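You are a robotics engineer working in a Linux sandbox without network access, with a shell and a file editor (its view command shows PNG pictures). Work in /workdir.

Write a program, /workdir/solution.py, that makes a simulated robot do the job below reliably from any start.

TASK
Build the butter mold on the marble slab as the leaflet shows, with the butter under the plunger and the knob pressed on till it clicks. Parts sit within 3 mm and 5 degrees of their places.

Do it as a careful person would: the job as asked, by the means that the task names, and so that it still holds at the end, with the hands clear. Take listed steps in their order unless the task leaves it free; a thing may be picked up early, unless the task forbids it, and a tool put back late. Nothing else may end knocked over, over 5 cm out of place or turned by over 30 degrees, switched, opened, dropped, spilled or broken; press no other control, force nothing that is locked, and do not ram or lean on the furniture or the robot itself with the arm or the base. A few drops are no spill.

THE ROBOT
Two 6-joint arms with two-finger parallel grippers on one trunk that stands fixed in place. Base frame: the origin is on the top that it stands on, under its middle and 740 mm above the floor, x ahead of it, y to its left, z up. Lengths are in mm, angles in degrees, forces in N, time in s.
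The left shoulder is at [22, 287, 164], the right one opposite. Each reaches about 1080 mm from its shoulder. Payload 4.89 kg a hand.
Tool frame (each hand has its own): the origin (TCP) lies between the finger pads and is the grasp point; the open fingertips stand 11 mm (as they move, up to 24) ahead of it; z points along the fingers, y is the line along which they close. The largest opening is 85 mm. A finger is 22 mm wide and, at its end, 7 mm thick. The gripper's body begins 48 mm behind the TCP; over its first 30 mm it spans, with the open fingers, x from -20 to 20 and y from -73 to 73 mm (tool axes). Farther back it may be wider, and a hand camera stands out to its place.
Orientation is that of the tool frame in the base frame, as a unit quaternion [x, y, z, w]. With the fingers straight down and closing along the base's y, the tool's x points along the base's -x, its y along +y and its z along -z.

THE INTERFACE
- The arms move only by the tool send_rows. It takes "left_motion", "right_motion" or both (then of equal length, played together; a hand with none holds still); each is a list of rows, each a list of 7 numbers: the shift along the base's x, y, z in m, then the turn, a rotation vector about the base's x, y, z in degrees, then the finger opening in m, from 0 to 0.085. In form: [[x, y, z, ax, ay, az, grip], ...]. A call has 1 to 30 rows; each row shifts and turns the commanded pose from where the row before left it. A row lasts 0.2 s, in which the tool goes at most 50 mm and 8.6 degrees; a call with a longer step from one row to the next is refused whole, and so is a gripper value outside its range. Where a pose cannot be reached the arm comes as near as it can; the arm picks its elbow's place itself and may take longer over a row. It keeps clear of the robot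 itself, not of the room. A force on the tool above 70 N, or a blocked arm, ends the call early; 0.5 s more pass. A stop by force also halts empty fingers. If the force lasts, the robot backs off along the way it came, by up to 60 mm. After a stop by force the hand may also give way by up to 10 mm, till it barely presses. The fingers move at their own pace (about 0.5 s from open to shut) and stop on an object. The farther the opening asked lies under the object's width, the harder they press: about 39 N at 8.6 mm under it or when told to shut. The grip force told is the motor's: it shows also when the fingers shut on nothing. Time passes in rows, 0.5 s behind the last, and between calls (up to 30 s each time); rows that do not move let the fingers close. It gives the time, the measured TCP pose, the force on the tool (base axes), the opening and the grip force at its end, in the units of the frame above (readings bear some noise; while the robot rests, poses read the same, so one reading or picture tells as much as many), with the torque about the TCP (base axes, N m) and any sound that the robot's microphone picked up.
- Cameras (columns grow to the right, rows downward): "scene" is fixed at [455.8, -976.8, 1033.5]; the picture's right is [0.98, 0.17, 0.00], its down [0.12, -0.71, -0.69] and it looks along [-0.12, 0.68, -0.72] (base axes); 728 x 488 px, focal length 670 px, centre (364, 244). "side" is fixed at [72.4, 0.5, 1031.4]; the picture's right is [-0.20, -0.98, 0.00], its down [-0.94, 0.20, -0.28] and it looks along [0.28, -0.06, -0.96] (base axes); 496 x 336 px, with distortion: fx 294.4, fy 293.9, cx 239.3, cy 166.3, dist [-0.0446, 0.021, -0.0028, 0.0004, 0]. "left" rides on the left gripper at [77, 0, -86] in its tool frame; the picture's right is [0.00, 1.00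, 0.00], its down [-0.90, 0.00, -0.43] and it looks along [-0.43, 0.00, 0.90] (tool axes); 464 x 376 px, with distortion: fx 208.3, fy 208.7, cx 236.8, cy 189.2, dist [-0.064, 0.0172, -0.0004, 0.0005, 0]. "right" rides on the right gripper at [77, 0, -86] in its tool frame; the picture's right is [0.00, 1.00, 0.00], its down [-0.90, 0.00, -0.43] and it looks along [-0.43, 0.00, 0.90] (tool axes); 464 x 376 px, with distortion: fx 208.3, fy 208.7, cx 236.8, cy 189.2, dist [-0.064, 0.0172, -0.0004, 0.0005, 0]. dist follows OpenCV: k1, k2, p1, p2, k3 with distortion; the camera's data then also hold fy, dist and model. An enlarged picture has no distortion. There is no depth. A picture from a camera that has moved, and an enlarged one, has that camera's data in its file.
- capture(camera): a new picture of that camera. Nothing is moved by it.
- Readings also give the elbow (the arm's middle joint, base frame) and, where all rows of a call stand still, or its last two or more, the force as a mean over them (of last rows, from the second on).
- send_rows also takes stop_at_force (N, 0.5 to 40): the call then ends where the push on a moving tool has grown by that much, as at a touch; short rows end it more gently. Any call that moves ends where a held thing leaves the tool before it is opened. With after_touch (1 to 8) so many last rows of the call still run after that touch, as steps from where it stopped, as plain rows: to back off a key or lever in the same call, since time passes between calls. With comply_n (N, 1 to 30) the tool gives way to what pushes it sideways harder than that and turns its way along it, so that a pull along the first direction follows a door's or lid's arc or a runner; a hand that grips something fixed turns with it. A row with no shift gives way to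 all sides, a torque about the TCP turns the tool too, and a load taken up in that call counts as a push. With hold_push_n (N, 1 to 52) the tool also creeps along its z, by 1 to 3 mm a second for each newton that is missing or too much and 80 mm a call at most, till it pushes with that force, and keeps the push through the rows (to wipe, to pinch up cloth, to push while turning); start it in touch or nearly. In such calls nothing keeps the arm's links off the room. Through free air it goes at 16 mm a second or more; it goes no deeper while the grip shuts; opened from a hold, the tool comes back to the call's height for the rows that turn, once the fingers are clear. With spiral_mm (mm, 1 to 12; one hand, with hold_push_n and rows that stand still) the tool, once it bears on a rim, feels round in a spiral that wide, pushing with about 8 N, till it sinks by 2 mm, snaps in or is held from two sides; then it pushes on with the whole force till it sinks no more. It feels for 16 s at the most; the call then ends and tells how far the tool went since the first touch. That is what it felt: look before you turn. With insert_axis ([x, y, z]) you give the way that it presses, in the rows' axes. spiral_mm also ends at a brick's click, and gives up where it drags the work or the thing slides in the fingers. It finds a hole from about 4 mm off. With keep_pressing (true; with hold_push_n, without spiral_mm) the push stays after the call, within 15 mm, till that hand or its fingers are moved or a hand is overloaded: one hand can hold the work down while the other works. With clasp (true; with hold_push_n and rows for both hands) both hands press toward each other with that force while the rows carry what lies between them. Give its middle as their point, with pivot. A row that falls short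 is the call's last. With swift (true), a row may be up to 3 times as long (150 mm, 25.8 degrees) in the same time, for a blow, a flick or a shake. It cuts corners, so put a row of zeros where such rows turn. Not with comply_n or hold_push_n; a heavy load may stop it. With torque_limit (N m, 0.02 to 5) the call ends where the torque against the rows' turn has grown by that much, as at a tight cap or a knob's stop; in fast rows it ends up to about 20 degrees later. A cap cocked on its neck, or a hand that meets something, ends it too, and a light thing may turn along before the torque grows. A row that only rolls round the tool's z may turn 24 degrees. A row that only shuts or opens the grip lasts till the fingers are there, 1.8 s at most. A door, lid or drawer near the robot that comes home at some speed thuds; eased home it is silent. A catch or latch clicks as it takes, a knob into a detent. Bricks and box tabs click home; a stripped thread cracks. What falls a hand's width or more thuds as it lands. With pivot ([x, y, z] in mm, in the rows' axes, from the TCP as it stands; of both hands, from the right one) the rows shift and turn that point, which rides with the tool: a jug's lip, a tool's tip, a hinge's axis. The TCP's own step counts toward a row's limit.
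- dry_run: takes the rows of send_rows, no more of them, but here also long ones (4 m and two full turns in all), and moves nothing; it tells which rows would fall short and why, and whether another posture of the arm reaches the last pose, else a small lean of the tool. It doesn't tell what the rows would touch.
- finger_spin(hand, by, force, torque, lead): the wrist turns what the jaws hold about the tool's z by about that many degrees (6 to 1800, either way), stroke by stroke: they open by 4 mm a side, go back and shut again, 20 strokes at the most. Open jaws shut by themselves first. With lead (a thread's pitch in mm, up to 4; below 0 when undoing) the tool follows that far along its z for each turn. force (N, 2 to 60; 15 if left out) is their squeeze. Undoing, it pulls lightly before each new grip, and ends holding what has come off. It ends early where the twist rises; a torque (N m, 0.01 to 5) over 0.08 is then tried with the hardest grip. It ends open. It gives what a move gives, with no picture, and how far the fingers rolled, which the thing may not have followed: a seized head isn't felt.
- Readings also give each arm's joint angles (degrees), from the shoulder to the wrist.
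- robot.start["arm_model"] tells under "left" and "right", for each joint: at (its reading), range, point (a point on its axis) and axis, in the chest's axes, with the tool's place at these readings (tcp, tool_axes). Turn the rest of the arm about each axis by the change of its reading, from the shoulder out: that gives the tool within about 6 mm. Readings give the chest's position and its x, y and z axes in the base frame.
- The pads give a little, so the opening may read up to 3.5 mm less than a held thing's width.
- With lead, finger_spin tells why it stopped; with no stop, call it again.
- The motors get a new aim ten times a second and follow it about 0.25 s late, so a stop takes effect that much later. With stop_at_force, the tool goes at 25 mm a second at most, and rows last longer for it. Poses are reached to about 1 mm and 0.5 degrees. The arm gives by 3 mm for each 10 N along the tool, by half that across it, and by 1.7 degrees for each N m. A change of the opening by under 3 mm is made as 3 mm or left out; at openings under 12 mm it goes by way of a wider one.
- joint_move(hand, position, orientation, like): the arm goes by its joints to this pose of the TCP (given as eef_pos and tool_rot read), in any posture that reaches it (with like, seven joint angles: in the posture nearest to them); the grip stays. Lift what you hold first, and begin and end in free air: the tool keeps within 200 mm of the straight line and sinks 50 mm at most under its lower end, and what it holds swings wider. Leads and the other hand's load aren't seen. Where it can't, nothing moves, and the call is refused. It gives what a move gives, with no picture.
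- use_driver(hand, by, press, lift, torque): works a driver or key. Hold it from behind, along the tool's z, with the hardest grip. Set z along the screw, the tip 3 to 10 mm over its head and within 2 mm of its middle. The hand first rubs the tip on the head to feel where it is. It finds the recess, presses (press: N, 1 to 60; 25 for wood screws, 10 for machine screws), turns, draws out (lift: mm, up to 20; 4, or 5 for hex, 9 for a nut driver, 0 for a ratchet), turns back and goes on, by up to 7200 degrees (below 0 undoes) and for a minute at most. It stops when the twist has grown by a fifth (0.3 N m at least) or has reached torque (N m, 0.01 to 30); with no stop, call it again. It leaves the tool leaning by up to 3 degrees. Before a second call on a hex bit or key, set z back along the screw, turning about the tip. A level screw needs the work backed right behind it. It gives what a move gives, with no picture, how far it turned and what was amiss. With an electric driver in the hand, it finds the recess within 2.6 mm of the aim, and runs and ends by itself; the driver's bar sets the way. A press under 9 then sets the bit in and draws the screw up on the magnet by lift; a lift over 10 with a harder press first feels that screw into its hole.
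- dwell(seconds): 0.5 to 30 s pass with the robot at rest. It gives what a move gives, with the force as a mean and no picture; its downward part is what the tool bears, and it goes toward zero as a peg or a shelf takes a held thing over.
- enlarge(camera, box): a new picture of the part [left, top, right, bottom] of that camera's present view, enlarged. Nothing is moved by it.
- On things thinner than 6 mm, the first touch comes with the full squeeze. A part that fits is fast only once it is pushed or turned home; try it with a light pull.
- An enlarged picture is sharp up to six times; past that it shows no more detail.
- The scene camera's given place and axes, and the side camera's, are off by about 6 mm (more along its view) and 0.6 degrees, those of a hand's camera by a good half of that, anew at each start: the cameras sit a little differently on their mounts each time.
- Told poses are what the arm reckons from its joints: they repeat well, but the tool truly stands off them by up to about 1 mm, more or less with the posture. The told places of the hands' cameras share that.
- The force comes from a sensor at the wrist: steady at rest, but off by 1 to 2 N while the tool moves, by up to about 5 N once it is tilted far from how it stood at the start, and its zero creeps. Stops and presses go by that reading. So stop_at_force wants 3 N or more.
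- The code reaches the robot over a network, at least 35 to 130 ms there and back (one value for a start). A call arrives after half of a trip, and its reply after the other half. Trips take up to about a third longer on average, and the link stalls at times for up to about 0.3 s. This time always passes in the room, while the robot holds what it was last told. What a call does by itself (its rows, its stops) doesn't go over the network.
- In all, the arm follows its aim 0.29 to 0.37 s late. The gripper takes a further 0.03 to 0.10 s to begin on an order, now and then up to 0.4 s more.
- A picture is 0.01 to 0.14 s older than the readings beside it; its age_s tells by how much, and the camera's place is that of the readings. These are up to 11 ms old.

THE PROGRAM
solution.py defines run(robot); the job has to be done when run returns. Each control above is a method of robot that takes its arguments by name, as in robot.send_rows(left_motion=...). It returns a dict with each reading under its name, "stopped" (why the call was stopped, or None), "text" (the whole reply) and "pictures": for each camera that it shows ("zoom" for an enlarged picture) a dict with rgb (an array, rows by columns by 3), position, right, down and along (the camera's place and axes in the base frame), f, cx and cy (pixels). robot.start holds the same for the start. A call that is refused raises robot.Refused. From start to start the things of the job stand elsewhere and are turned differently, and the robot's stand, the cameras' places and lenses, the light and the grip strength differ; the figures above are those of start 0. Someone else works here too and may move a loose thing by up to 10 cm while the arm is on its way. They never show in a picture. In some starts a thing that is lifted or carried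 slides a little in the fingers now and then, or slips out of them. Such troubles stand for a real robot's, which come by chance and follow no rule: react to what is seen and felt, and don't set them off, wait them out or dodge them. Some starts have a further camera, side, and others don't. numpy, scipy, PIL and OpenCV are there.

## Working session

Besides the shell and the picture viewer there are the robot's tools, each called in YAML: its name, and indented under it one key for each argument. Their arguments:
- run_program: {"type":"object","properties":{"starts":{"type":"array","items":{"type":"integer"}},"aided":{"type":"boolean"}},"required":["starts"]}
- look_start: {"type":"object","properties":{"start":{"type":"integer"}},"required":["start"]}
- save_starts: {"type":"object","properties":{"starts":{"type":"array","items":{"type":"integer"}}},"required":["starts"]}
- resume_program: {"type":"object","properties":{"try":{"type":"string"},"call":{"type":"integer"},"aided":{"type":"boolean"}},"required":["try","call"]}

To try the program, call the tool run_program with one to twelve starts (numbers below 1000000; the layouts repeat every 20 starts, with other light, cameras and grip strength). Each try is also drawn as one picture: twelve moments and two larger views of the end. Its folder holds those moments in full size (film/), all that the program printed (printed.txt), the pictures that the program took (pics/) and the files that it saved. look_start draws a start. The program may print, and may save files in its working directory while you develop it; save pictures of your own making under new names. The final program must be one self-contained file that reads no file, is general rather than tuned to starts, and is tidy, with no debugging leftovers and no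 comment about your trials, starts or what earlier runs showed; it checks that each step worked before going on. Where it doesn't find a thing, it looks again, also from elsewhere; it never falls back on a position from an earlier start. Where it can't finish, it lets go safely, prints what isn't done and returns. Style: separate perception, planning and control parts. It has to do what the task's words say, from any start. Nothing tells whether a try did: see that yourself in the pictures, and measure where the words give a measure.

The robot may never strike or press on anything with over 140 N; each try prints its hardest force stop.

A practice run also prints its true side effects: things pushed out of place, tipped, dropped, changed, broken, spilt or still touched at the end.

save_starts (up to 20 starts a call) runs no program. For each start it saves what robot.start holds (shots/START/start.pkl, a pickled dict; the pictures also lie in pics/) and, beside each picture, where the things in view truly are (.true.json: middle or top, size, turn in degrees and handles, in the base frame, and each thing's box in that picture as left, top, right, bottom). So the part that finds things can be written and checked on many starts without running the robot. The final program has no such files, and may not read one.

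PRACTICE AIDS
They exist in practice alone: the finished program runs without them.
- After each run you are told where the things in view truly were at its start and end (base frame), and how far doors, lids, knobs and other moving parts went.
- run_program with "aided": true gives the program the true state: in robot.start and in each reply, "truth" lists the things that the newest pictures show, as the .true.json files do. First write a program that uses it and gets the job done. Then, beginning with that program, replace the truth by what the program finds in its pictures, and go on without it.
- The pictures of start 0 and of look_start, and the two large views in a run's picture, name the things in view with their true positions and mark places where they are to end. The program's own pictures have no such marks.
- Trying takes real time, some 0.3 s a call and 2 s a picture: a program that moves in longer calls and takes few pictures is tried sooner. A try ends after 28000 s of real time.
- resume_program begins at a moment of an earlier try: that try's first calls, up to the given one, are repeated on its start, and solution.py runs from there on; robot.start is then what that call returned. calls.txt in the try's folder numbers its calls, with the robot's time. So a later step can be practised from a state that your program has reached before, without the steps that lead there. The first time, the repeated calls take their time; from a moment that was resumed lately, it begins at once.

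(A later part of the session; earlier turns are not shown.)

```bash
cd /workdir; cat src/50_job.py
```

```text
# ======================================================================================
# Job
# ======================================================================================

TRIES = 12
BUTTER_SQUEEZE = 5.5                    # about 8 N, which holds the butter and leaves no dent
PRESS_FORCES = (14, 22, 30, 38, 46, 52)
LOOKOUTS = {"right": [HOME["right"], shift(220, -200, 350) @ DOWN, shift(380, -120, 380) @ DOWN],
            "left": [HOME["left"], shift(260, 160, 380) @ DOWN, shift(380, 200, 380) @ DOWN]}


class Mover:
    """Moves the hands, and what they hold, among the known things."""

    def __init__(self, arms, scene):
        self.arms, self.scene = arms, scene
        self.loads, self.holds = dict.fromkeys(HANDS), dict.fromkeys(HANDS, np.eye(4))

    @property
    def holder(self):
        return next((hand for hand in HANDS if self.loads[hand] is not None), None)

    def stance(self, hand):
        tool, load = self.arms.tool(hand), self.loads[hand]
        if load is not None:
            load.pose = tool @ self.holds[hand]
        return Stance(hand, tool, self.arms.gap(hand), load, self.holds[hand])

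    def space(self, hand, *later_stances):
        return Space(self.scene, self.stance(hand), [self.stance(OTHER[hand]), *later_stances])

    def withdraw(self, hand):
        """Takes the hand straight out into the open, if it is not there."""
        space, tool = self.space(hand), self.arms.tool(hand)
        if not space.is_open(tool, TRAVEL_MARGIN - 4):
            directions = (UP, -tool[:3, 2]) if self.loads[hand] else (-tool[:3, 2], UP)
            ends = (space.way_out(directions, 15, margin) for margin in (0, -12))
            self.arms.glide(hand, next((end for end in ends if end is not None), raised(tool, 50)))

    def go(self, hand, goal):
        if abs(untwist(inverse(goal) @ self.arms.tool(hand))).max() < 2:
            return
        self.withdraw(hand)
        legs = self.space(hand).route(goal)
        if legs is None:
            raise Trouble(f"there is no free way for the {hand} hand")
        self.arms.travel(hand, legs, 40 if self.loads[hand] is None else 25)

    def go_home(self):
        """Sends the empty hands home, the one that is in the other's way first."""
        hands = [hand for hand in HANDS if self.loads[hand] is None]
        for hand in hands:
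            self.withdraw(hand)
        for hand in sorted(hands, key=lambda hand: self.space(hand).route(HOME[hand]) is None):
            self.go(hand, HOME[hand])
            self.arms.set_fingers(hand, WIDE_OPEN)

    def go_viewing(self, hand, target, options, watch=None, later_stances=()):
        legs = plan_view(self.space(hand, *later_stances), target, options, watch)
        if legs:
            self.arms.travel(hand, legs)
        return bool(legs)

    def leave_start(self):
        """Lifts the hands over the leaflet's height, then takes them home."""
        for hand in HANDS:
            tool = self.arms.tool(hand)
            self.arms.glide(hand, raised(tool, max(5, HOME[hand][2, 3] - tool[2, 3])), 30)
        self.go_home()

    def confirm_held(self):
        hand = self.holder
        if hand and not self.arms.grips_something(hand):
            part, self.loads[hand] = self.loads[hand], None
            self.scene.lose(part)
            raise Trouble(f"the {part} slipped out of the fingers")


class Surveyor:
    """Looks with the hands' cameras to keep the scene known."""

    def __init__(self, mover, lenses):
        self.mover, self.arms, self.scene, self.lenses = mover, mover.arms, mover.scene, lenses
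        self.gains, self.mounts = {}, {hand: np.eye(4) for hand in HANDS}

    def look(self, hand, target=None, radius=None):
        """A view of all that the hand's camera sees, or of that radius around the target."""
        stance, lens = self.mover.stance(hand), self.lenses[hand]
        size = np.array(lens["rgb"].shape[1::-1])
        corner, extent = np.zeros(2), size
        if target is not None:
            local = apply(inverse(stance.tool @ CAMERA), target)
            focus = lens["f"] / max(local[2], 30)
            extent = size * np.clip(2 * radius * focus / size[1], 1 / 6, 1)
            middle = [lens["cx"], lens["cy"]] + focus * local[:2]
            corner = (middle - extent / 2).clip(0, size - extent)
        picture = self.arms.picture(hand, [*corner, *(corner + extent)])
        if hand not in self.gains:
            self.gains[hand] = white_balance(picture["rgb"])
        return View(picture, self.gains[hand], self.mounts[hand],
                    screens(stance, self.mover.stance(OTHER[hand])))

    def look_at(self, hand, thing, border=15):
        return self.look(hand, thing.centre, thing.shape.radius + border)

    def lookouts(self, hands):
        """Takes the hands to one lookout after another, and gives the one that has arrived."""
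        for index, hand in itertools.product(range(len(LOOKOUTS["left"])), hands):
            if index and not self.mover.space(hand).route(LOOKOUTS[hand][index]):
                self.mover.go_home()
            self.mover.go(hand, LOOKOUTS[hand][index])
            yield hand

    def spot(self, shape, hand, askew):
        """The best agreement and pose of the shape among the unexplained patches of its colour."""
        scene, wide, fixture = self.scene, self.look(hand), shape in (SLAB, TRAY, RACK)
        evidence = evidence_for(shape.colour, wide, scene.things, scene.wall)
        least = 0.2 * (shape.radius * wide.scale(wide.onto_level(wide.size / 2, 20))) ** 2
        found = [(0, None)]
        for pixel in blobs_in(evidence, least):
            supports = [0] if fixture else supports_under(scene, wide, pixel)
            rough = [guess for support in supports for score, guess in best_guesses(
                shape, poses_under(shape, wide, pixel, support, askew), [wide], [evidence], 8)
                if score > 0.25]
            if rough:
                trial = Thing(shape, rough[0])
                found.append((best_fit(trial, rough, [self.look_at(hand, trial, 30)], scene.things,
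                                       LEVEL if fixture else GROUNDED), trial.pose))
        return max(found, key=lambda entry: entry[0])

    def find(self, thing):
        """Looks for the thing all over the table; tells whether it was found."""
        self.scene.lose(thing)
        hands = HANDS if thing.shape in (TRAY, BUTTER, PLUNGER, YOKE, KNOB) else HANDS[::-1]
        for askew in (False, True) if thing.shape.grips else (False,):
            for hand in self.lookouts(hands):
                score, place = self.spot(thing.shape, hand, askew)
                if score > SEEN:
                    self.scene.regain(thing, place)
                    return True
        return False

    def find_leaflet(self):
        for _ in self.lookouts(HANDS):
            leaflet = leaflet_in([self.look(hand) for hand in HANDS])
            if leaflet is not None:
                self.scene.things.append(leaflet)
                self.scene.wall = leaflet.pose[0, 3] + 175
                return
        raise Trouble("the leaflet is not to be seen")

    def calibrate(self, hand):
        """Finds how the hand's camera sits on its mount, from several views of the slab."""
        slab, things = self.scene.slab, self.scene.things
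        self.mover.go_home()
        if not self.find(slab):
            raise Trouble("the slab is not to be seen")
        views = [self.look_at(hand, slab)]
        for azimuth, slant, distance in ((180, 30, 280), (70, 25, 240), (-70, 25, 260), (0, 5, 220)):
            options = [(abs(off) / 30, bearing(azimuth + off, slant), distance)
                       for off in (0, -30, 30)]
            if self.mover.go_viewing(hand, slab.centre, options):
                views.append(self.look_at(hand, slab))
        change = fit({slab: LEVEL}, views, things, (14, 12, *COARSE, 1), MOUNT_ERROR)
        if len(views) < 3 or agreement(slab, views, things) < SURE:
            raise Trouble(f"the views of the {hand} camera do not agree")
        self.mounts[hand] = self.mounts[hand] @ change

    def survey(self):
        persist(self.scene, self.mover.leave_start)
        persist(self.scene, self.find_leaflet)
        for hand in HANDS:
            persist(self.scene, self.calibrate, hand)
        persist(self.scene, self.mover.go_home)
        for shape in [step.shape for step in STEPS] + [RACK, TRAY]:
            persist(self.scene, self.find, Thing(shape))

    def review(self, shape):
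        """From home, notices what has been moved; finds that again, and lost parts of the shape."""
        scene = self.scene
        sought = [thing for thing in scene.lost if thing.shape is shape]
        for hand in HANDS:
            loose = [thing for thing in scene.things if thing.shape.colour and thing not in scene.mold]
            sought += gone_from(self.look(hand), loose, scene.things)
            for thing in sought:
                scene.lose(thing)
        for thing in sought:
            self.find(thing)
            self.mover.go_home()

    def two_views(self, part):
        """Views of the part from two sides, by the nearer hand."""
        hand = min(HANDS, key=lambda hand: length(HOME[hand][:3, 3] - part.centre))
        views = []
        self.mover.go_home()
        for _ in range(2):
            options = sides_to_inspect([view.eye - part.centre for view in views])
            if self.mover.go_viewing(hand, part.centre, options, part.corners[::7] + 12 * UP):
                views.append(self.look_at(hand, part, 20))
        return views or [self.look_at(hand, part, 20)]

    def inspect(self, part):
        """Finds the exact pose of a loose part."""
        if locate(part, self.two_views(part), self.scene) < SURE:
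            self.scene.lose(part)
            raise Trouble(f"the {part} does not lie where it was seen")

    def inspect_level(self, part):
        """Finds where a part lies on the floor of the mold."""
        scene, hand = self.scene, "right"
        self.mover.go_home()
        self.mover.go_viewing(hand, part.centre, [(0, UP, 190), (1, UP, 240)], part.corners[::7] + 30 * UP)
        views = [self.look_at(hand, part, 25)]
        fit({scene.slab: FIXED, **dict.fromkeys(scene.built, SNUG), part: LEVEL}, views, scene.things,
            FINE + (0.7,))

    def confirm_unmoved(self, hand, part):
        expected = part.pose
        score = best_fit(part, [expected], [self.look_at(hand, part)], self.scene.things, GROUNDED)
        distance, degrees = part.deviation(expected)
        part.pose = expected
        if score < SEEN or distance > 5 or degrees > 8:
            raise Trouble(f"the {part} has moved")

    def measure(self, part, target, guesses=(), freedom=FREE):
        """Fits the part and the mold to a view of each camera; gives the part's agreement."""
        scene, goal = self.scene, apply(target, part.shape.centre)
        radius = max(part.shape.radius + length(part.centre - goal) / 2 + 15, 65)
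        middle, expected = (part.centre + goal) / 2, part.pose
        views = [self.look(hand, middle, radius) for hand in HANDS]
        if best_fit(part, [expected], views, scene.things, freedom) < PLAIN and guesses:
            best_fit(part, [expected, *guesses], views, scene.things, freedom)
        fit({scene.slab: FIXED, **dict.fromkeys(scene.built, SNUG), part: freedom}, views,
            scene.things, FINE + (0.7,))
        return agreement(part, views, scene.things)

    def measure_hold(self, hand, target):
        """Finds how the part truly sits in the fingers; if it has slid far, plans have to change."""
        self.mover.confirm_held()
        stance = self.mover.stance(hand)
        part = stance.load
        if self.measure(part, target, slid_poses(stance.tool, stance.hold)) < SEEN:
            raise Trouble(f"the {part} is not to be seen in the fingers")
        distance, degrees = part.deviation(stance.tool @ stance.hold)
        part.pose = Thing(part.shape, stance.tool @ stance.hold).nearest(part.pose)
        self.mover.holds[hand] = inverse(stance.tool) @ part.pose
        if distance > 6 or degrees > 7:
            raise Trouble(f"the {part} has slid in the fingers")


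class Builder:
    """Carries out the leaflet's steps."""

    def __init__(self, robot):
        self.arms, self.scene = Arms(robot), Scene()
        self.mover = Mover(self.arms, self.scene)
        self.eyes = Surveyor(self.mover, robot.start["pictures"])
        self.puts_left = 0

    def choose(self, step):
        """The loose part for the step, with its pose known exactly."""
        self.eyes.review(step.shape)
        parts = self.scene.loose(step.shape)
        if not parts:
            raise Trouble(f"the {step.shape.name} is not to be seen")
        nearest = min(parts, key=lambda part: part.deviation(self.scene.seat(step))[0])
        plan = None
        if len(parts) > 1 and nearest.deviation(self.scene.seat(step))[0] > 100:
            plan = plan_pick(self.scene, parts, seating(self.scene, step))
        part = plan[0].load if plan else nearest
        self.eyes.inspect(part)
        return part

    def grasp(self, stance, way):
        """From outside, moves the open fingers round the stance's load and closes them."""
        arms, hand, part = self.arms, stance.hand, stance.load
        if arms.feel(hand, part.pose @ inverse(stance.hold), 6, 4):
            arms.glide(hand, way.outside)
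            raise Trouble(f"the fingers met something on the way to the {part}")
        arms.set_fingers(hand, stance.opening - (BUTTER_SQUEEZE if part.shape is BUTTER else 10))
        if not arms.grips_something(hand) or abs(arms.gap(hand) - stance.opening + 1) > 3.5:
            arms.set_fingers(hand, way.opening)
            arms.glide(hand, way.outside)
            raise Trouble(f"the fingers did not close on the {part}")
        self.mover.loads[hand], self.mover.holds[hand] = part, stance.hold

    def release(self, hand, way):
        """Opens the fingers and takes them away from the part."""
        self.arms.set_fingers(hand, way.opening)
        self.mover.loads[hand] = None
        self.arms.glide(hand, way.outside @ inverse(way.tool) @ self.arms.tool(hand))

    def pick(self, stance, way):
        arms, mover, hand = self.arms, self.mover, stance.hand
        mover.go(way.other.hand, way.other.tool)
        arms.set_fingers(hand, way.opening)
        mover.go(hand, way.outside)
        self.eyes.confirm_unmoved(hand, stance.load)
        self.grasp(stance, way)
        arms.glide(hand, way.above, 10)
        mover.confirm_held()

    def hand_over(self, handover):
        arms, mover, taker = self.arms, self.mover, handover.taker
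        giver = OTHER[taker.hand]
        mover.go(taker.hand, HOME[taker.hand])
        mover.go(giver, handover.giving.tool)
        arms.set_fingers(taker.hand, handover.taking.opening)
        mover.go(taker.hand, handover.taking.outside)
        self.eyes.measure_hold(giver, taker.tool @ taker.hold)
        self.grasp(taker, handover.taking)
        self.release(giver, handover.giving)
        mover.go_home()
        mover.confirm_held()

    def touch(self, hand, way):
        """Sets the fingertips down on a part's top."""
        arms = self.arms
        self.mover.go_home()
        arms.set_fingers(hand, way.opening)
        self.mover.go(hand, way.outside)
        if (arms.feel(hand, raised(way.tool, 5), 4) or not arms.feel(hand, raised(way.tool, -7), 3, 1)):
            raise Trouble("the part is not felt where it was seen")

    def drag(self, part, travels):
        """Slides the part under the fingertips by the first of the travels that a hand can make."""
        for travel in travels[:20]:
            plan = plan_touch(self.scene, part, 20, spread(50, 25), travel)
            if plan:
                break
        else:
            raise Trouble(f"no finger can get at the {part}")
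        arms, (hand, way) = self.arms, plan
        self.touch(hand, way)
        start = raised(arms.tool(hand), -1.2)
        arms.glide(hand, start)
        arms.feel(hand, shift(*travel) @ start, 10, min(4, length(travel) / 4))
        part.pose = shift(*(arms.tool(hand) - start)[:2, 3], 0) @ part.pose
        arms.rise(hand, 8)
        self.mover.withdraw(hand)

    def post_observer(self, hand, goal, delivery):
        """Puts the other hand where its camera sees the held part and its place from the side."""
        stance, target, way = self.mover.stance(hand), delivery.target, delivery.way
        shape = stance.load.shape
        self.mover.go_viewing(
            OTHER[hand], apply(target, shape.centre) + goal.entry / 2 * UP,
            sides_to_observe(way.tool[:3, 1]),
            apply(raised(target, goal.entry + 5), shape.corners[::5]),
            [replace(stance, tool=way.tool), replace(stance, tool=way.outside)])

    def align(self, hand, step, target):
        """Brings the part just over its place, watching it; gives that place as last seen."""
        arms, mover, part = self.arms, self.mover, self.mover.loads[hand]
        for _ in range(4):
            self.eyes.measure_hold(hand, target)
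            target = part.nearest(self.scene.seat(step))
            over = raised(target, step.entry + 4)
            miss = steps_between(np.array([part.pose, over]))[0]
            tool = over @ inverse(mover.holds[hand])
            if max(length(miss[:2]), length(miss[3:])) > 3:
                arms.glide(hand, raised(tool, max(5, -miss[2])), 8)
            if arms.feel(hand, tool, 8, 5):
                mover.confirm_held()
                raise Trouble(f"the {part} met something over its place")
            if length(miss[:3]) < 2 and length(miss[3:]) < 1.5:
                break
        return target

    def lower(self, hand, bottom, beyond):
        """Lowers the part to that height of the tool, or up to beyond it; tells whether it did."""
        arms = self.arms
        for remedy in (None, arms.ease_in, arms.spiral, arms.spiral):
            if remedy:
                remedy(hand)
            arms.feel(hand, raised(arms.aims[hand], bottom - beyond - arms.aims[hand][2, 3]), 4, 1.5)
            self.mover.confirm_held()
            if arms.clicked or arms.tool(hand)[2, 3] - bottom < 2.5:
                return True
        return False

    def put(self, step, goal, delivery):
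        """Seats the held part."""
        arms, mover, hand = self.arms, self.mover, self.mover.holder
        part = mover.loads[hand]
        mover.go(hand, delivery.way.above)
        self.post_observer(hand, goal, delivery)
        target = self.align(hand, step, delivery.target)
        over, bottom = arms.tool(hand), goal.release(target, mover.stance(hand)).tool
        if not self.lower(hand, bottom[2, 3], 0 if goal.brim else 2):
            arms.feel(hand, raised(arms.aims[hand], over[2, 3] - arms.aims[hand][2, 3] + 10), 15)
            raise Trouble(f"the {part} does not go down into its place")
        self.release(hand, delivery.way)
        part.pose = target
        if self.eyes.measure(part, target, freedom=LEVEL if goal.brim else FREE) < SEEN:
            self.scene.lose(part)
            raise Trouble(f"the {part} is not to be seen where it was let go")

    def centre(self, step, part):
        """Slides the butter, which has play between the boards, to the middle of the mold."""
        for _ in range(3):
            self.eyes.inspect_level(part)
            target = part.nearest(self.scene.slab.pose @ step.place)
            travel = (apply(target, part.shape.centre) - part.centre) * [1, 1, 0]
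            if not 1.5 < length(travel) < 7:
                return
            self.drag(part, [travel])

    def let_go(self):
        """Lays the held part down by feel, on a free spot if there is a way to one."""
        arms, mover, scene, hand = self.arms, self.mover, self.scene, self.mover.holder
        stance = mover.stance(hand)
        part = stance.load
        plans = (plan_placing(scene, stance, parking(scene, part, rest)) for rest in part.shape.rests)
        plan = next(filter(None, plans), None)
        if plan:
            with contextlib.suppress(Trouble):
                mover.go(hand, plan.way.above)
        tool = arms.tool(hand)
        arms.feel(hand, raised(tool, -tool[2, 3]), 5)
        arms.set_fingers(hand, arms.gap(hand) + 20)
        mover.loads[hand] = None
        mover.withdraw(hand)
        scene.lose(part)

    def sits(self, step, part):
        distance, degrees = part.deviation(self.scene.slab.pose @ step.place)
        return distance < 3 and degrees < 4.5

    def replan(self, goal):
        """A new delivery for a part that is still held; failing that, lays the part down."""
        mover, self.puts_left = self.mover, self.puts_left - 1
        plans = (plan_delivery(self.scene, mover.stance(mover.holder), goal, handovers)
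                 for handovers in range(3 if self.puts_left > 0 else 0))
        delivery = next(filter(None, plans), None)
        if delivery is None:
            self.let_go()
            raise Trouble("the part had to be laid down again")
        return delivery

    def fetch(self, part, goal):
        """Takes the part up and gives its delivery; one that is hemmed in is slid into the clear."""
        plan = plan_pick(self.scene, [part], goal)
        if plan is None:
            self.drag(part, drags_into_the_clear(self.scene, part))
            raise Trouble(f"the {part} had to be slid into the clear")
        stance, way, delivery = plan
        self.puts_left = 4
        self.pick(stance, way)
        return delivery

    def advance(self, step):
        """Brings a part for the step into its place."""
        mover, goal = self.mover, seating(self.scene, step)
        mover.confirm_held()
        mover.go_home()
        part = mover.loads[mover.holder] if mover.holder else self.choose(step)
        if mover.holder or part.deviation(self.scene.seat(step))[0] > (7 if goal.brim else 3):
            delivery = self.replan(goal) if mover.holder else self.fetch(part, goal)
            for handover in delivery.handovers:
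                self.hand_over(handover)
            self.put(step, goal, delivery)
        if goal.brim:
            self.centre(step, part)
        if not self.sits(step, part):
            raise Trouble(f"the {part} is not in its place yet")
        self.scene.built.append(part)

    def press_knob(self):
        """Presses on the knob with shut fingertips, harder and harder until it clicks."""
        arms = self.arms
        if arms.clicked:
            return
        plan = plan_touch(self.scene, self.scene.built[-1], 0, (0,))
        if plan is None:
            raise Trouble("no hand can press on the knob")
        hand, way = plan
        self.touch(hand, way)
        for force in PRESS_FORCES:
            if not arms.clicked:
                arms.press(hand, force)
        arms.rise(hand, 35)
        if not arms.clicked:
            raise Trouble("the knob has not clicked")

    def build(self):
        self.eyes.survey()
        for step in STEPS[len(self.scene.built):]:
            persist(self.scene, self.advance, step)
        persist(self.scene, self.press_knob)


def persist(scene, action, *arguments):
    """Does the action, trying again after trouble."""
    for scene.setbacks in range(TRIES):
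        try:
            return action(*arguments)
        except Trouble as trouble:
            print(f"Trying again: {trouble}.")
    raise Trouble("the same step went wrong too often")


def run(robot):
    builder = Builder(robot)
    try:
        builder.build()
    except Trouble as trouble:
        print(f"Stopped: {trouble}.")
    builder.mover.go_home()
```

```bash
cd /workdir; cat src/40_control.py; cat dev/dbg.py; ls runs/025_start51; cat runs/025_start51/printed.txt | tail -20; tail -30 runs/025_start51/calls.txt
```

```text
# ======================================================================================
# Control
# ======================================================================================

STILL = np.zeros(6)


def steps_between(tools):
    """The shifts and turns, in base axes, that lead from each pose to the next."""
    turns = Rotation.from_matrix(tools[1:, :3, :3] @ tools[:-1, :3, :3].transpose(0, 2, 1))
    return np.c_[np.diff(tools[:, :3, 3], axis=0), turns.as_rotvec(degrees=True)]


class Arms:
    """Sends rows to the robot and keeps its latest readings.

    The joints stick, so a tool comes to rest about half a millimetre off its aim, now to this
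    side and now to that. Moves are therefore reckoned from the aim, which readings only refine.
    """

    def __init__(self, robot):
        self.robot = robot
        self.reading = dict(robot.start)
        self.asked = {hand: self.gap(hand) for hand in HANDS}
        self.aims = {hand: self.tool(hand) for hand in HANDS}
        self.clicked = False

    def tool(self, hand):
        return pose(Rotation.from_quat(self.reading[f"{hand}_tool_rot"]).as_matrix(),
                    self.reading[f"{hand}_eef_pos"])

    def gap(self, hand):
        return float(np.clip(self.reading[f"{hand}_finger_gap"], 0, WIDE_OPEN))

    def grips_something(self, hand):
        return self.reading[f"{hand}_gripper_force"] > 1.5 and self.gap(hand) > 4

    def send(self, hand, steps, **options):
        """Runs steps of a shift and a turn in base axes; tells whether a stop ended them."""
        for first in range(0, len(steps), 30):
            some = np.array(steps[first:first + 30])
            rows = np.c_[some[:, :3] / 1000, some[:, 3:], np.full(len(some), self.asked[hand] / 1000)]
            try:
                reply = self.robot.send_rows(**{f"{hand}_motion": rows.tolist()}, **options)
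            except self.robot.Refused as refusal:
                raise Trouble(f"a move of the {hand} hand was refused: {refusal}") from refusal
            self.reading.update(reply)
            self.clicked |= any(text.startswith("heard") and ("click" in text or "snap" in text)
                                for text in reply["text"].splitlines())
            self.follow_aim(hand, some, reply["stopped"])
            if reply["stopped"]:
                return True
        return False

    def follow_aim(self, hand, steps, stopped):
        """Moves the aim along the steps; after a stop, only as far as the tool got."""
        path, tool = [self.aims[hand]], self.tool(hand)
        for step in np.repeat(steps, 8, axis=0) / 8:
            path.append(pose(twist(step)[:3, :3] @ path[-1][:3, :3], path[-1][:3, 3] + step[:3]))
        aim = min(path, key=lambda aim: length(untwist(inverse(aim) @ tool))) if stopped else path[-1]
        off = untwist(inverse(aim) @ tool)
        self.aims[hand] = aim @ twist(off * (0.2 if abs(off).max() < 3 else 1))

    def travel(self, hand, legs, pace=40.0):
        """Follows the legs at the pace (mm a row), pausing so as not to cut their corners."""
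        steps = []
        for leg in [np.r_[[self.aims[hand]], legs[0][1:]], *legs[1:]]:
            fine = steps_between(leg)
            effort = np.maximum(length(fine[:, :3]) / pace, length(fine[:, 3:]) / min(8, pace / 4))
            every = max(1, int(1 / max(effort.max(), 1e-6)))
            stops = leg[np.unique(np.r_[np.arange(0, len(leg), every), len(leg) - 1])]
            steps += [*steps_between(stops), STILL]
        if self.send(hand, steps + [STILL]):
            self.send(hand, [STILL] * 3)
            raise Trouble(f"the {hand} hand was stopped on its way")
        miss = untwist(inverse(legs[-1][-1]) @ self.tool(hand))
        if length(miss[:3]) > 8 or length(miss[3:]) > 3:
            raise Trouble(f"the {hand} hand did not get where it was sent")

    def glide(self, hand, goal, pace=15.0):
        self.travel(hand, [line(self.tool(hand), goal, pace / 2)], pace)

    def feel(self, hand, goal, force, pace=4.0):
        """Goes straight to the goal unless it meets the force; tells whether it did meet it."""
        steps = steps_between(line(self.aims[hand], goal, pace))
        return self.send(hand, steps, stop_at_force=force)

    def press(self, hand, force):
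        self.send(hand, [STILL] * 12, hold_push_n=force)

    def ease_in(self, hand):
        """Pushes the held part down lightly, letting chamfers guide it."""
        self.send(hand, [STILL] * 8, hold_push_n=7, comply_n=2, insert_axis=(-UP).tolist())
        self.aims[hand] = self.tool(hand)

    def spiral(self, hand):
        """Lets the held part feel round on a rim until it drops in, and pushes it down."""
        self.send(hand, [STILL] * 3, hold_push_n=9, spiral_mm=3, insert_axis=(-UP).tolist())
        self.aims[hand] = self.tool(hand)

    def rise(self, hand, height):
        self.send(hand, [*steps_between(line(np.eye(4), shift(0, 0, height))), STILL])

    def set_fingers(self, hand, opening):
        opening = float(np.clip(opening, 0, WIDE_OPEN))
        if abs(opening - self.asked[hand]) > 1:
            self.asked[hand] = opening
            self.send(hand, [STILL] * 2)

    def picture(self, hand, box):
        return self.robot.enlarge(camera=hand, box=[int(round(v)) for v in box])["pictures"]["zoom"]



# ---- development aids (not part of the final program) ----
import pickle, time, traceback
np.set_printoptions(precision=2, suppress=True, linewidth=170)
DBG = dict(n=0, b=None, calls=0, base=0, out=open('log.txt', 'w'))
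SHAPES = {s.name: s for s in (LONG, SHORT, BUTTER, PLUNGER, YOKE, KNOB, SLAB, TRAY, RACK, LEAFLET, CAMERA_POST)}
def _overlay(v, things, scenery):
    im = np.clip(v.rgb * 1.2, 0, 255).astype(np.uint8)
    for t in things:
        m = match_edges(t, v, scenery, 1.0)
        if m is None: continue
        good = (m.weights > .3) & (abs(m.offsets) < max(.7, 1 / v.scale(t.centre)))
        for p, g in zip(v.project(apply(t.pose, m.marks)), good):
            cv2.circle(im, tuple(p.round().astype(int).tolist()), 0, (0, 255, 255) if g else (255, 0, 255), 2)
    return cv2.copyMakeBorder(im, 0, max(0, 384 - im.shape[0]), 0, max(0, 464 - im.shape[1]), 0)[:384, :464]
def _save(tag, views, things, scenery):
    DBG['n'] += 1
    cv2.imwrite(f"o{DBG['n']:03d}_{tag.replace(' ', '_')}.jpg", np.hstack([_overlay(v, things, scenery) for v in views])[..., ::-1])
    return DBG['n']
def _say(*a, loud=False):
    head = f"[{DBG['calls'] + DBG['base']:3d} {DBG['b'].arms.reading['clock']:5.0f}]"
    _print(head, *a, file=DBG['out'], flush=True)
    if loud: _print(head, *a)
_print = print
def print(*a): _say(*a, loud=True)
def _wrap(owner, name, after):
    inner = owner[name] if isinstance(owner, dict) else getattr(owner, name)
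    def outer(*a, **k):
        t0 = time.process_time(); DBG['depth'] = DBG.get('depth', 0) + 1
        try: r = inner(*a, **k)
        finally: DBG['depth'] -= 1
        DBG['dt'] = time.process_time() - t0
        after(r, *a, **k); return r
    if isinstance(owner, dict): owner[name] = outer
    else: setattr(owner, name, outer)
def _ypr(T): return Rotation.from_matrix(T[:3, :3]).as_euler('ZYX', degrees=True).round(1)
def _fitted(r, t, g, v, s, *f):
    import sys
    if sys._getframe(2).f_code.co_name != 'measure':
        _say(f"  fit {t} {r:.2f}", t.centre.round(1), _ypr(t.pose), '#', _save(f'fit_{t}', v, [t], s), f"{DBG['dt']:.1f}s", sys._getframe(2).f_code.co_name)
_wrap(globals(), 'best_fit', _fitted)
def _agree(r, t, v, s): DBG['views'] = v
_wrap(globals(), 'agreement', _agree)
def _measured(r, b, part, target, *g, **k):
    _say(f"  measure {part} {r:.2f} off", untwist(inverse(part.nearest(target)) @ part.pose), '#', _save(f'm_{part}', DBG['views'], b.scene.mold + [part], b.scene.things), f"{DBG['dt']:.1f}s", _truth(part))
_wrap(Surveyor, 'measure', _measured)
def _F(a, h): return np.array(a.reading[h + '_contact_force'])
_wrap(Arms, 'feel', lambda r, a, h, g, f, p=0: _say('  feel', h, 'stop' if r else 'free', 'left', (g[:3, 3] - a.tool(h)[:3, 3]).round(2), 'F', _F(a, h), '' if 'as was asked' in (a.reading['stopped'] or 'as was asked') else a.reading['stopped']))
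_wrap(Arms, 'press', lambda r, a, h, f, **k: _say('  push', h, f, k, a.tool(h)[:3, 3], 'F', _F(a, h), a.reading['stopped'] or ''))
_wrap(Arms, 'set_fingers', lambda r, a, h, o: o < 84 and _say('  fingers', h, round(o, 1), 'gap', a.gap(h), 'N', a.reading[h + '_gripper_force']))
_wrap(globals(), 'plan_pick', lambda r, sc, p, g: _say('plan_pick', r and (r[0].hand, str(r[0].load), r[1].tool[:3, 3].round(), 'lean', int(angle(r[1].tool[:3, 2], -UP)), 'open', r[1].opening, 'reared' * int(r[1].other.tool[2, 3] > 400), 'handovers', len(r[2].handovers), 'seat lean', int(angle(r[2].way.tool[:3, 2], -UP))), f"{DBG['dt']:.1f}s"))
_wrap(Arms, 'ease_in', lambda r, a, h: _say('  ease', h, a.tool(h)[:3, 3], 'F', _F(a, h), (a.reading['stopped'] or '')[22:90]))
_wrap(Arms, 'spiral', lambda r, a, h: _say('  spiral', h, a.tool(h)[:3, 3], 'F', _F(a, h), (a.reading['stopped'] or '')[22:90]))
_wrap(Builder, 'drag', lambda r, b, p, t: _say('DRAG', p, p.centre, len(t), t[0]))
_wrap(Builder, 'hand_over', lambda r, b, h: _say('HANDOVER done'))
_wrap(Surveyor, 'inspect_level', lambda r, e, p: _say('  level', p, untwist(inverse(p.nearest(e.scene.slab.pose @ STEPS[4].place)) @ p.pose), _truth(p)))
def _looked(r, e, hand, *a): DBG['last_view'] = r
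_wrap(Surveyor, 'look', _looked)
def _dump(r, e, p):
    v = DBG['last_view']; n = _save('level', [v], e.scene.mold + [p], e.scene.things)
    pickle.dump(dict(rgb=v.rgb.astype(np.float16), mounted=v.mounted, focal=v.focal, middle=v.middle, things=[(str(t), t.pose) for t in e.scene.mold + [p]], truth=DBG.get('truth')), open(f'level_{n}.pkl', 'wb'))
_wrap(Surveyor, 'inspect_level', _dump)
def _truth(part):
    T = {t['name']: t for t in DBG.get('truth') or []}
    if part.shape is BUTTER and 'cold butter block' in T and 'marble slab' in T:
        return 'TRUE', turn('z', -heading(part.pose))[:3, :3] @ (np.array(T['cold butter block']['centre']) - T['marble slab']['centre'])
    return ''
_wrap(globals(), 'plan_view', lambda r, s, *a: (r is None or DBG['dt'] > 4) and _say('plan_view', s.stance.hand, r is not None, f"{DBG['dt']:.1f}s"))
_wrap(globals(), 'gone_from', lambda r, v, t, s: r and _say('gone', [str(x) for x in r], '#', _save('gone', [v], r, s), loud=True))
def _state(b):
    sc = b.scene; every = sc.things + sc.lost
    S = dict(things=[(str(t), t.pose, t in sc.lost) for t in every], built=[every.index(t) for t in sc.built], wall=sc.wall, gains=b.eyes.gains, mounts=b.eyes.mounts, asked=b.arms.asked,
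             lenses={h: dict(f=l['f'], cx=l['cx'], cy=l['cy'], shape=l['rgb'].shape) for h, l in b.eyes.lenses.items() if h in HANDS}, call=DBG['calls'] + DBG['base'])
    pickle.dump(S, open(f"state_{S['call']}.pkl", 'wb')); _say('STATE', len(sc.built), 'built')
_wrap(Surveyor, 'survey', lambda r, e: _state(DBG['b']))
_wrap(Builder, 'advance', lambda r, b, step: _state(b))
class _Spy:
    def __init__(s, r): s.r = r; s.start = dict(r.start); s.start.setdefault('pictures', {}); s.Refused = r.Refused
    def __getattr__(s, n):
        def call(**k):
            DBG['calls'] += 1; r = getattr(s.r, n)(**k); DBG['text'] = r['text']; DBG['truth'] = r.get('truth') or DBG.get('truth')
            extra = [l for l in r['text'].splitlines() if any(w in l.lower() for w in ('sound', 'snap', 'click', 'thud', 'heard', 'short', 'slip', 'touch')) and not l.startswith('stopped')]
            if extra or (r.get('stopped') and 'stop_at_force' not in k and 'spiral_mm' not in k): _say('      >>', n, r.get('stopped'), extra)
            return r
        return call
_init = Builder.__init__
def _new(s, r):
    _init(s, r); DBG['b'] = s
    if 'RESUME' in globals():
        S = pickle.loads(RESUME); sc = s.scene; every = [Thing(SHAPES[n], p) for n, p, _ in S['things']]
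        sc.things = [t for t, e in zip(every, S['things']) if not e[2]]; sc.lost = [t for t in every if t not in sc.things]
        sc.built = [every[i] for i in S['built']]; sc.slab = next(t for t in every if t.shape is SLAB); sc.wall = S['wall']
        s.eyes.gains, s.eyes.mounts, s.arms.asked, DBG['base'] = S['gains'], S['mounts'], S['asked'], S['call']
        s.eyes.lenses = {h: dict(l, rgb=np.zeros(l['shape'])) for h, l in S['lenses'].items()}
        s.eyes.survey = lambda: None
Builder.__init__ = _new
_run = run
def run(robot):
    try: _run(_Spy(robot)); _say('END built', len(DBG['b'].scene.built), loud=True)
    except Exception: _print(traceback.format_exc())
calls.txt
film
film.png
level_46.pkl
level_47.pkl
level_48.pkl
log.txt
o001_fit_slab.jpg
o002_fit_slab.jpg
o003_fit_long_board.jpg
o004_fit_long_board.jpg
o005_fit_long_board.jpg
o006_fit_short_board.jpg
o007_fit_short_board.jpg
o008_fit_short_board.jpg
o009_fit_short_board.jpg
o010_fit_short_board.jpg
o011_fit_butter.jpg
o012_fit_plunger.jpg
o013_fit_yoke.jpg
o014_fit_yoke.jpg
o015_fit_knob.jpg
o016_fit_rack.jpg
o017_fit_rack.jpg
o018_fit_tray.jpg
o019_fit_long_board.jpg
o020_fit_long_board.jpg
o021_m_long_board.jpg
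o022_m_long_board.jpg
o023_m_long_board.jpg
o024_fit_long_board.jpg
o025_fit_long_board.jpg
o026_m_long_board.jpg
o027_m_long_board.jpg
o028_m_long_board.jpg
o029_m_long_board.jpg
o030_fit_short_board.jpg
o031_fit_short_board.jpg
o032_m_short_board.jpg
o033_m_short_board.jpg
o034_m_short_board.jpg
o035_fit_short_board.jpg
o036_fit_short_board.jpg
o037_m_short_board.jpg
o038_m_short_board.jpg
o039_m_short_board.jpg
o040_m_short_board.jpg
o041_fit_butter.jpg
o042_fit_butter.jpg
o043_m_butter.jpg
o044_m_butter.jpg
o045_m_butter.jpg
o046_level.jpg
o047_level.jpg
o048_level.jpg
o049_fit_plunger.jpg
o050_fit_plunger.jpg
o051_m_plunger.jpg
o052_m_plunger.jpg
o053_m_plunger.jpg
o054_fit_yoke.jpg
o055_fit_yoke.jpg
o056_m_yoke.jpg
o057_m_yoke.jpg
o058_m_yoke.jpg
o059_fit_knob.jpg
o060_fit_knob.jpg
o061_m_knob.jpg
o062_m_knob.jpg
o063_m_knob.jpg
pics
printed.txt
solution.py
state_128.pkl
state_161.pkl
state_197.pkl
state_256.pkl
state_284.pkl
state_313.pkl
state_341.pkl
state_57.pkl
state_90.pkl
[111   232] Trying again: the long board has slid in the fingers.
[181   400] Trying again: the short board has slid in the fingers.
[353   800] END built 8
324 732.4 s send_rows
325 732.5 s enlarge
326 736.9 s send_rows
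327 738.9 s send_rows
328 743.2 s send_rows
329 746.7 s send_rows
330 754.3 s send_rows
331 754.4 s enlarge
332 754.6 s enlarge
333 757.5 s send_rows
334 757.6 s enlarge
335 757.7 s enlarge
336 759.7 s send_rows
337 762.8 s send_rows
338 764.3 s send_rows
339 766.7 s send_rows
340 766.7 s enlarge
341 766.9 s enlarge
342 771.5 s send_rows
343 772.8 s send_rows
344 777.6 s send_rows
345 779.3 s send_rows
346 782.6 s send_rows
347 784.4 s send_rows
348 787.0 s send_rows
349 790.2 s send_rows
350 793.3 s send_rows
351 795.2 s send_rows
352 798.7 s send_rows
353 800.5 s send_rows
```

```bash
cd /workdir; cat runs/025_start56/log.txt | cut -c1-200 | head -150; cat runs/025_start56/printed.txt
```

```text
[  8     9]   fit slab 0.72 [253.4  22.4  14. ] [83.2 -0.  -0. ] # 1 0.6s spot
[ 20    33]   fit slab 0.69 [253.4  22.4  14. ] [83.2 -0.  -0. ] # 2 0.5s spot
[ 33    61]   fit long board 0.86 [366.8 367.6  36.8] [102.6  -0.2  -0.1] # 3 0.5s spot
[ 34    61]   fit long board 0.89 [261.1 343.8  36.3] [102.6   0.1   0.1] # 4 0.5s spot
[ 36    61]   fit long board 0.83 [366.8 367.6  36.8] [102.6  -0.2  -0.1] # 5 0.5s spot
[ 38    61]   fit short board 0.47 [314.3 355.8  40.1] [102.7  -0.4  -0.1] # 6 0.8s spot
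[ 39    61]   fit short board 0.48 [314.3 355.7  40.2] [102.7  -0.4  -0.1] # 7 0.5s spot
[ 40    61]   fit short board 0.71 [207.2 331.8  39.9] [102.6  -0.5   2. ] # 8 0.4s spot
[ 41    61]   fit short board 0.75 [207.3 331.8  39.9] [102.6  -0.5   1.8] # 9 0.4s spot
[ 43    61]   fit short board 0.46 [314.3 355.8  40.2] [102.6  -0.3  -0.2] # 10 0.7s spot
[ 45    61]   fit butter 0.96 [ 378.1 -131.3   21.4] [86.5 -0.8  0.5] # 11 0.4s spot
[ 47    61]   fit plunger 0.19 [ 117.3 -550.8   23.8] [177.2  -3.6 104.3] # 12 0.5s spot
[ 48    61]   fit plunger 0.92 [ 364.8 -317.2   39.8] [103.2   0.1   0.1] # 13 0.5s spot
[ 50    61]   fit yoke 0.86 [ 167.3 -244.6   12. ] [167.3   3.3   2.8] # 14 0.5s spot
[ 51    61]   fit yoke 0.42 [ 265.2 -176.7   72. ] [ 79.3  83.  -93.1] # 15 0.5s spot
[ 53    61]   fit knob 0.93 [ 267.8 -170.9   24.1] [ 6.2 -0.6 -0.3] # 16 0.4s spot
[ 55    61]   fit rack 0.60 [287.4 350.   10. ] [102.7   0.   -0. ] # 17 1.2s spot
[ 57    61]   fit tray 0.82 [ 284.1 -222.7    9. ] [-83.2   0.   -0. ] # 18 0.7s spot
[ 57    61] STATE 0 built
[ 59    61] plan_pick ('left', 'long board', array([367., 368.,  60.]), 'lean', 0, 'open', 30, '', 'handovers', 0, 'seat lean', 0) 0.3s
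[ 63    92]   fit long board 0.88 [368.7 366.2  37.4] [102.6  -0.4  -0.1] # 19 1.1s locate
[ 63    92] plan_pick ('left', 'long board', array([369., 366.,  60.]), 'lean', 0, 'open', 30, '', 'handovers', 0, 'seat lean', 0) 0.2s
[ 64    96]   fingers left 30 gap 30.0 N 0.1
[ 66   102]   fit long board 0.91 [366.2 362.1  37.8] [102.6  -0.1   0.5] # 20 0.1s confirm_unmoved
[ 67   105]   feel left free left [-1.32  0.09  1.32] F [ 0.2 -0.3  0.4] 
[ 68   106]   fingers left 0 gap 9.9 N 38.8
[ 74   130]   measure long board 0.86 off [-6.23  0.81 66.28 -0.31  0.4   0.41] # 21 0.5s 
[ 76   135]   feel left free left [-0.66 -1.02  0.15] F [ 0.5 -0.6  0.1] 
[ 78   135]   measure long board 0.86 off [-1.02  0.63 11.9   0.07  0.07 -0.09] # 22 0.6s 
[ 79   137]   feel left free left [-0.67 -0.9   0.  ] F [ 0.2 -0.3 -0.1] 
[ 80   138]   feel left stop left [ -0.84  -0.42 -10.5 ] F [ 0.  -0.7  1. ] 
[ 81   141]   ease left [226.7  31.1  77.8] F [-0.7  0.9  5.2] 
[ 82   142]   feel left stop left [ 0.1 -0.1 -9.7] F [ 0.1 -0.3  0.4] 
[ 83   142]       >> send_rows stopped in row 3 (left hand): it sank and bears again, or is held from two sides; the commanded pose is now the measured one ['the left tool went since the first touch: 
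[ 83   153]   spiral left [224.6  34.3  74.1] F [ 0.6 -0.6  1.1]  hand): it sank and bears again, or is held from two sides; the comm
[ 84   154]   feel left stop left [-0.2 -0.2 -6. ] F [0.7 0.1 0.4] 
[ 85   154]       >> send_rows None ['the left tool went since the first touch: [-1.0, -4.3, -0.7]']
[ 85   171]   spiral left [223.8  30.4  73.5] F [-4.6 -5.   7.1] 
[ 86   172]   feel left stop left [-0.1 -0.5 -5.4] F [-0.2 -1.9  0.6] 
[ 87   174]   feel left free left [-1.08 -1.8   0.1 ] F [ 0.  -0.7 -0.6] 
[ 87   174] Trying again: the long board does not go down into its place.
[ 93   190]   measure long board 0.86 off [-1.1   1.89 65.17 -0.21 -0.95 -0.31] # 23 0.5s 
[ 94   194]   feel left free left [-0.55 -0.78 -0.15] F [ 0.3  0.  -0.5] 
[ 96   194]   measure long board 0.85 off [-0.58  0.41 12.19  0.05  0.21 -0.29] # 24 0.5s 
[ 97   195]   feel left free left [-0.39 -0.46 -0.37] F [ 0.1  0.1 -0.7] 
[ 98   197]   feel left stop left [ -0.21  -0.57 -10.07] F [ 0.3 -0.1  0.4] 
[ 99   199]   ease left [224.7  30.8  76.6] F [-1.7 -0.9  7.8] 
[100   200]   feel left stop left [ 0.   -0.2  -9.67] F [-0.1 -0.3  0.6] 
[101   200]       >> send_rows stopped in row 3 (left hand): it sank and bears again, or is held from two sides; the commanded pose is now the measured one ['the left tool went since the first touch: 
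[101   211]   spiral left [225.   30.9  73. ] F [-1.6  0.3  1.5]  hand): it sank and bears again, or is held from two sides; the comm
[102   212]   feel left stop left [ 0.3   0.   -5.97] F [-0.9  0.9  2. ] 
[103   212]       >> send_rows None ['the left tool went since the first touch: [0.3, 9.9, -0.8]']
[103   224]   spiral left [225.2  40.7  72.1] F [-2.1  1.4 -3.8] 
[104   225]   feel left stop left [ 0.    0.   -4.97] F [-0.5 -0.5  0.1] 
[105   227]   feel left free left [-0.4  0.5  0.1] F [ 0.  -0.5 -0.6] 
[105   227] Trying again: the long board does not go down into its place.
[111   243]   measure long board 0.86 off [ 2.    1.54 65.17  0.18 -2.25 -0.73] # 25 0.5s 
[112   247]   feel left free left [-0.52  0.2  -0.23] F [ 0.3  0.4 -0.5] 
[114   247]   measure long board 0.80 off [ 0.37 -1.12 15.59 -1.25 -0.29 -0.66] # 26 0.5s 
[115   248]   feel left free left [-0.5   0.21  0.26] F [ 0.1  0.2 -0.9] 
[117   248]   measure long board 0.82 off [ 0.32  1.6   9.79  0.68  0.2  -0.72] # 27 0.6s 
[118   250]   feel left free left [ 0.08  0.06 -0.14] F [ 0.3 -0.1 -1.3] 
[120   250]   measure long board 0.83 off [ 0.16 -0.5  13.19 -0.36  0.09 -0.11] # 28 0.5s 
[121   252]   feel left free left [ 0.35  0.19 -0.2 ] F [-0.1  0.1 -1.3] 
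[122   253]   feel left stop left [  0.18   0.06 -12.1 ] F [-0.3  0.1 -0.6] 
[123   255]   ease left [223.4  29.5  75.9] F [-0.8  2.   4.9] 
[124   256]   feel left stop left [  0.1   0.  -11.8] F [-0.2  0.2 -0.1] 
[125   256]       >> send_rows stopped in row 3 (left hand): it sank and bears again, or is held from two sides; the commanded pose is now the measured one ['the left tool went since the first touch: 
[125   268]   spiral left [220.4  32.4  71.9] F [ 0.3 -0.8 -0.1]  hand): it sank and bears again, or is held from two sides; the comm
[126   270]   feel left stop left [-0.1 -0.1 -7.7] F [0.8 0.2 1.7] 
[127   270]       >> send_rows stopped in row 3 (left hand): it sank and bears again, or is held from two sides; the commanded pose is now the measured one ['the left tool went since the first touch: 
[127   275]   spiral left [222.3  33.3  71.3] F [-0.8 -0.6  0.3]  hand): it sank and bears again, or is held from two sides; the comm
[128   276]   feel left stop left [ 0.2 -0.1 -7.2] F [-0.2  0.2  1.3] 
[129   278]   feel left free left [-0.04 -0.58  0.3 ] F [ 0.1 -0.1 -1.5] 
[129   278] Trying again: the long board does not go down into its place.
[135   294]   measure long board 0.84 off [-0.08  0.96 62.9   0.92 -1.9  -0.12] # 29 0.4s 
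[136   298]   feel left free left [-0.57 -0.72 -0.52] F [ 0.2  0.4 -1.3] 
[138   298]   measure long board 0.74 off [ 0.74 -0.45 16.36 -1.1  -0.61  0.2 ] # 30 0.5s 
[139   299]   feel left free left [ 0.04 -0.57 -0.94] F [ 0.3  0.6 -1.4] 
[141   299]   measure long board 0.74 off [-0.66  0.34 12.    0.03 -0.05  0.16] # 31 0.5s 
[142   301]   feel left free left [-0.31 -0.65 -0.5 ] F [ 0.3  0.4 -1.6] 
[143   302]   feel left stop left [ -0.65  -0.62 -13.2 ] F [0.1 0.6 0.1] 
[144   304]   ease left [224.   30.3  74.9] F [-0.8  0.4  5.5] 
[145   305]   feel left stop left [  0.1   0.2 -12.5] F [ 0.2  0.3 -1.1] 
[146   305]       >> send_rows stopped in row 3 (left hand): it sank and bears again, or is held from two sides; the commanded pose is now the measured one ['the left tool went since the first touch: 
[146   316]   spiral left [222.6  31.6  70.5] F [-1.1  1.4  1.5]  hand): it sank and bears again, or is held from two sides; the comm
[147   318]   feel left stop left [ 0.1 -0.1 -8.3] F [0.5 1.  0.2] 
[148   318]       >> send_rows stopped in row 3 (left hand): it sank and bears again, or is held from two sides; the commanded pose is now the measured one ['the left tool went since the first touch: 
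[148   324]   spiral left [221.1  35.5  70.2] F [ 0.9 -0.7 -0.4]  hand): it sank and bears again, or is held from two sides; the comm
[149   326]   feel left stop left [-0.1  0.  -8. ] F [ 0.9 -0.4 -1.1] 
[150   327]   feel left free left [ 0.02 -0.1   0.2 ] F [ 0.   0.8 -1.7] 
[150   327] Trying again: the long board does not go down into its place.
[154   347]   feel left stop left [ -0.1  -0.2 -48.5] F [ 0.7 -0.2 -0.5] 
[155   348]   fingers left 29.9 gap 30.0 N 0.1
[156   350] Trying again: the part had to be laid down again.
[163   357]   fit long board 0.84 [278.8 184.1  35.6] [-1.4  1.9 -0.3] # 32 0.5s spot
[164   359] plan_pick ('left', 'long board', array([284., 184.,  60.]), 'lean', 11, 'open', 30, '', 'handovers', 0, 'seat lean', 9) 0.7s
[168   372]   fit long board 0.74 [280.7 178.3  26.2] [-0.5  0.1  0.5] # 33 0.8s locate
[168   372] plan_pick ('left', 'long board', array([301., 178.,  49.]), 'lean', 0, 'open', 30, '', 'handovers', 0, 'seat lean', 0) 0.5s
[169   375]   fingers left 30 gap 30.4 N 0.1
[172   384]   fit long board 0.00 [281.4 180.5  26.5] [-0.8 -3.1 -1. ] # 34 0.1s confirm_unmoved
[172   384] Trying again: the long board has moved.
[176   389] plan_pick ('left', 'long board', array([281., 178.,  49.]), 'lean', 0, 'open', 30, '', 'handovers', 0, 'seat lean', 0) 0.2s
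[180   402]   fit long board 0.90 [278.5 179.7  29.5] [-0.7  0.3 -0.1] # 35 1.0s locate
[180   402] plan_pick ('left', 'long board', array([279., 180.,  52.]), 'lean', 0, 'open', 30, '', 'handovers', 0, 'seat lean', 0) 1.5s
[181   407]   fingers left 30 gap 30.0 N 0.0
[183   411]   fit long board 0.97 [279.9 181.5  29.7] [-0.7 -0.3  0.3] # 36 0.1s confirm_unmoved
[184   415]   feel left free left [-0.62 -0.59  0.59] F [-0.2  0.   0.1] 
[185   417]   fingers left 0 gap 9.9 N 38.9
[191   433]   measure long board 0.83 off [-0.91  1.83 63.28 -0.37 -0.35  0.2 ] # 37 0.5s 
[192   437]   feel left free left [-0.49 -0.97  0.41] F [ 0.2  0.  -0.8] 
[194   437]   measure long board 0.77 off [-0.77 -0.9  15.8  -1.18 -0.47 -0.06] # 38 0.5s 
[195   439]   feel left free left [ 0.08 -0.75 -0.43] F [ 0.4  0.1 -0.9] 
[197   439]   measure long board 0.82 off [-1.27 -0.22 11.64 -0.18  0.11 -0.19] # 39 0.5s 
[198   441]   feel left free left [ 0.04 -0.58  0.55] F [ 0.4  0.4 -0.7] 
[199   442]   feel left stop left [  0.03  -0.47 -12.95] F [ 0.5  0.3 -0.5] 
[200   444]   ease left [224.2  34.3  79.5] F [-1.9  0.3  9.4] 
[201   445]   feel left stop left [  0.1   -0.1  -12.65] F [ 0.5  0.5 -0.1] 
[202   445]       >> send_rows stopped in row 3 (left hand): it sank and bears again, or is held from two sides; the commanded pose is now the measured one ['the left tool went since the first touch: 
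[202   456]   spiral left [223.3  37.   74.8] F [-0.3 -0.4  0.1]  hand): it sank and bears again, or is held from two sides; the comm
[203   457]   feel left stop left [ 0.2  -0.1  -7.95] F [-0.2  0.   0.3] 
[204   457]       >> send_rows None ['the left tool went since the first touch: [-3.0, -3.7, -0.8]']
[204   475]   spiral left [220.   33.3  74. ] F [ 7.3 -6.3  7.5] 
[205   476]   feel left stop left [-0.1  -0.2  -7.15] F [ 1.4 -0.6  0.2] 
[206   478]   feel left free left [-0.18 -0.46  0.  ] F [ 0.4 -0.7 -1.4] 
[206   478] Trying again: the long board does not go down into its place.
[214   503]   measure long board 0.72 off [ 5.48 -3.87 60.71  0.75 -4.24 -2.45] # 40 0.9s 
[214   503] Trying again: the long board has slid in the fingers.
[221   528]   measure long board 0.77 off [-5.    4.14 70.03 -1.34  0.76  2.87] # 41 0.6s 
[221   528] Trying again: the long board has slid in the fingers.
[227   551]   measure long board 0.80 off [ 7.01  0.14 60.9   2.37  0.23 -0.63] # 42 0.9s 
[229   556]   feel left free left [-0.23 -1.12  0.1 ] F [ 0.3 -0.4  0.5] 
[231   556]   measure long board 0.85 off [ 0.84 -0.31 11.53  0.12  0.11  0.42] # 43 0.5s 
[232   558]   feel left free left [-0.55 -0.89  0.87] F [ 0.5 -0.5  0.5] 
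[233   559]   feel left stop left [ -0.04  -0.71 -10.63] F [ 0.4 -0.8  0.9] 
[234   562]   ease left [227.9  30.8  77.6] F [0.  1.  7.8] 
[235   562]   feel left stop left [  0.1    0.   -10.53] F [ 0.3 -0.4  1.8] 
[236   562]       >> send_rows None ['the left tool went since the first touch: [0.0, 3.0, -1.3]']
[236   580]   spiral left [228.   33.7  76.2] F [-2.1 -0.7 10.4] 
[237   581]   feel left stop left [ 0.   -0.2  -9.13] F [ 0.1 -0.8  0.3] 
[238   581]       >> send_rows None ['the left tool went since the first touch: [0.0, 2.7, -1.2]']
[238   598]   spiral left [228.   36.6  75. ] F [-3.4 -3.3  9.8] 
[239   599]   feel left stop left [ 0.2  -0.1  -7.93] F [ 0.  -0.2  0.3] 
[240   601]   feel left free left [-0.94 -0.98 -0.1 ] F [-0.3 -0.7 -0.2] 
[240   601] Trying again: the long board does not go down into its place.
[244   618]   feel left stop left [  0.2  -0.1 -47.3] F [ 0.1 -0.2  0.6] 
[245   620]   fingers left 29.9 gap 30.0 N 0.0
[246   622] Trying again: the part had to be laid down again.
[252   629]   fit long board 0.84 [359.9 184.5  35.9] [120.2  -1.7  -0.1] # 44 0.6s spot
[252   629] plan_pick ('right', 'long board', array([360., 184.,  59.]), 'lean', 1, 'open', 30, '', 'handovers', 0, 'seat lean', 0) 0.2s
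[ 87   174] Trying again: the long board does not go down into its place.
[105   227] Trying again: the long board does not go down into its place.
[129   278] Trying again: the long board does not go down into its place.
[150   327] Trying again: the long board does not go down into its place.
[156   350] Trying again: the part had to be laid down again.
[172   384] Trying again: the long board has moved.
[206   478] Trying again: the long board does not go down into its place.
[214   503] Trying again: the long board has slid in the fingers.
[221   528] Trying again: the long board has slid in the fingers.
[240   601] Trying again: the long board does not go down into its place.
[246   622] Trying again: the part had to be laid down again.
[267   675] Trying again: the long board has slid in the fingers.
[267   675] Stopped: the same step went wrong too often.
[268   682] END built 0
```

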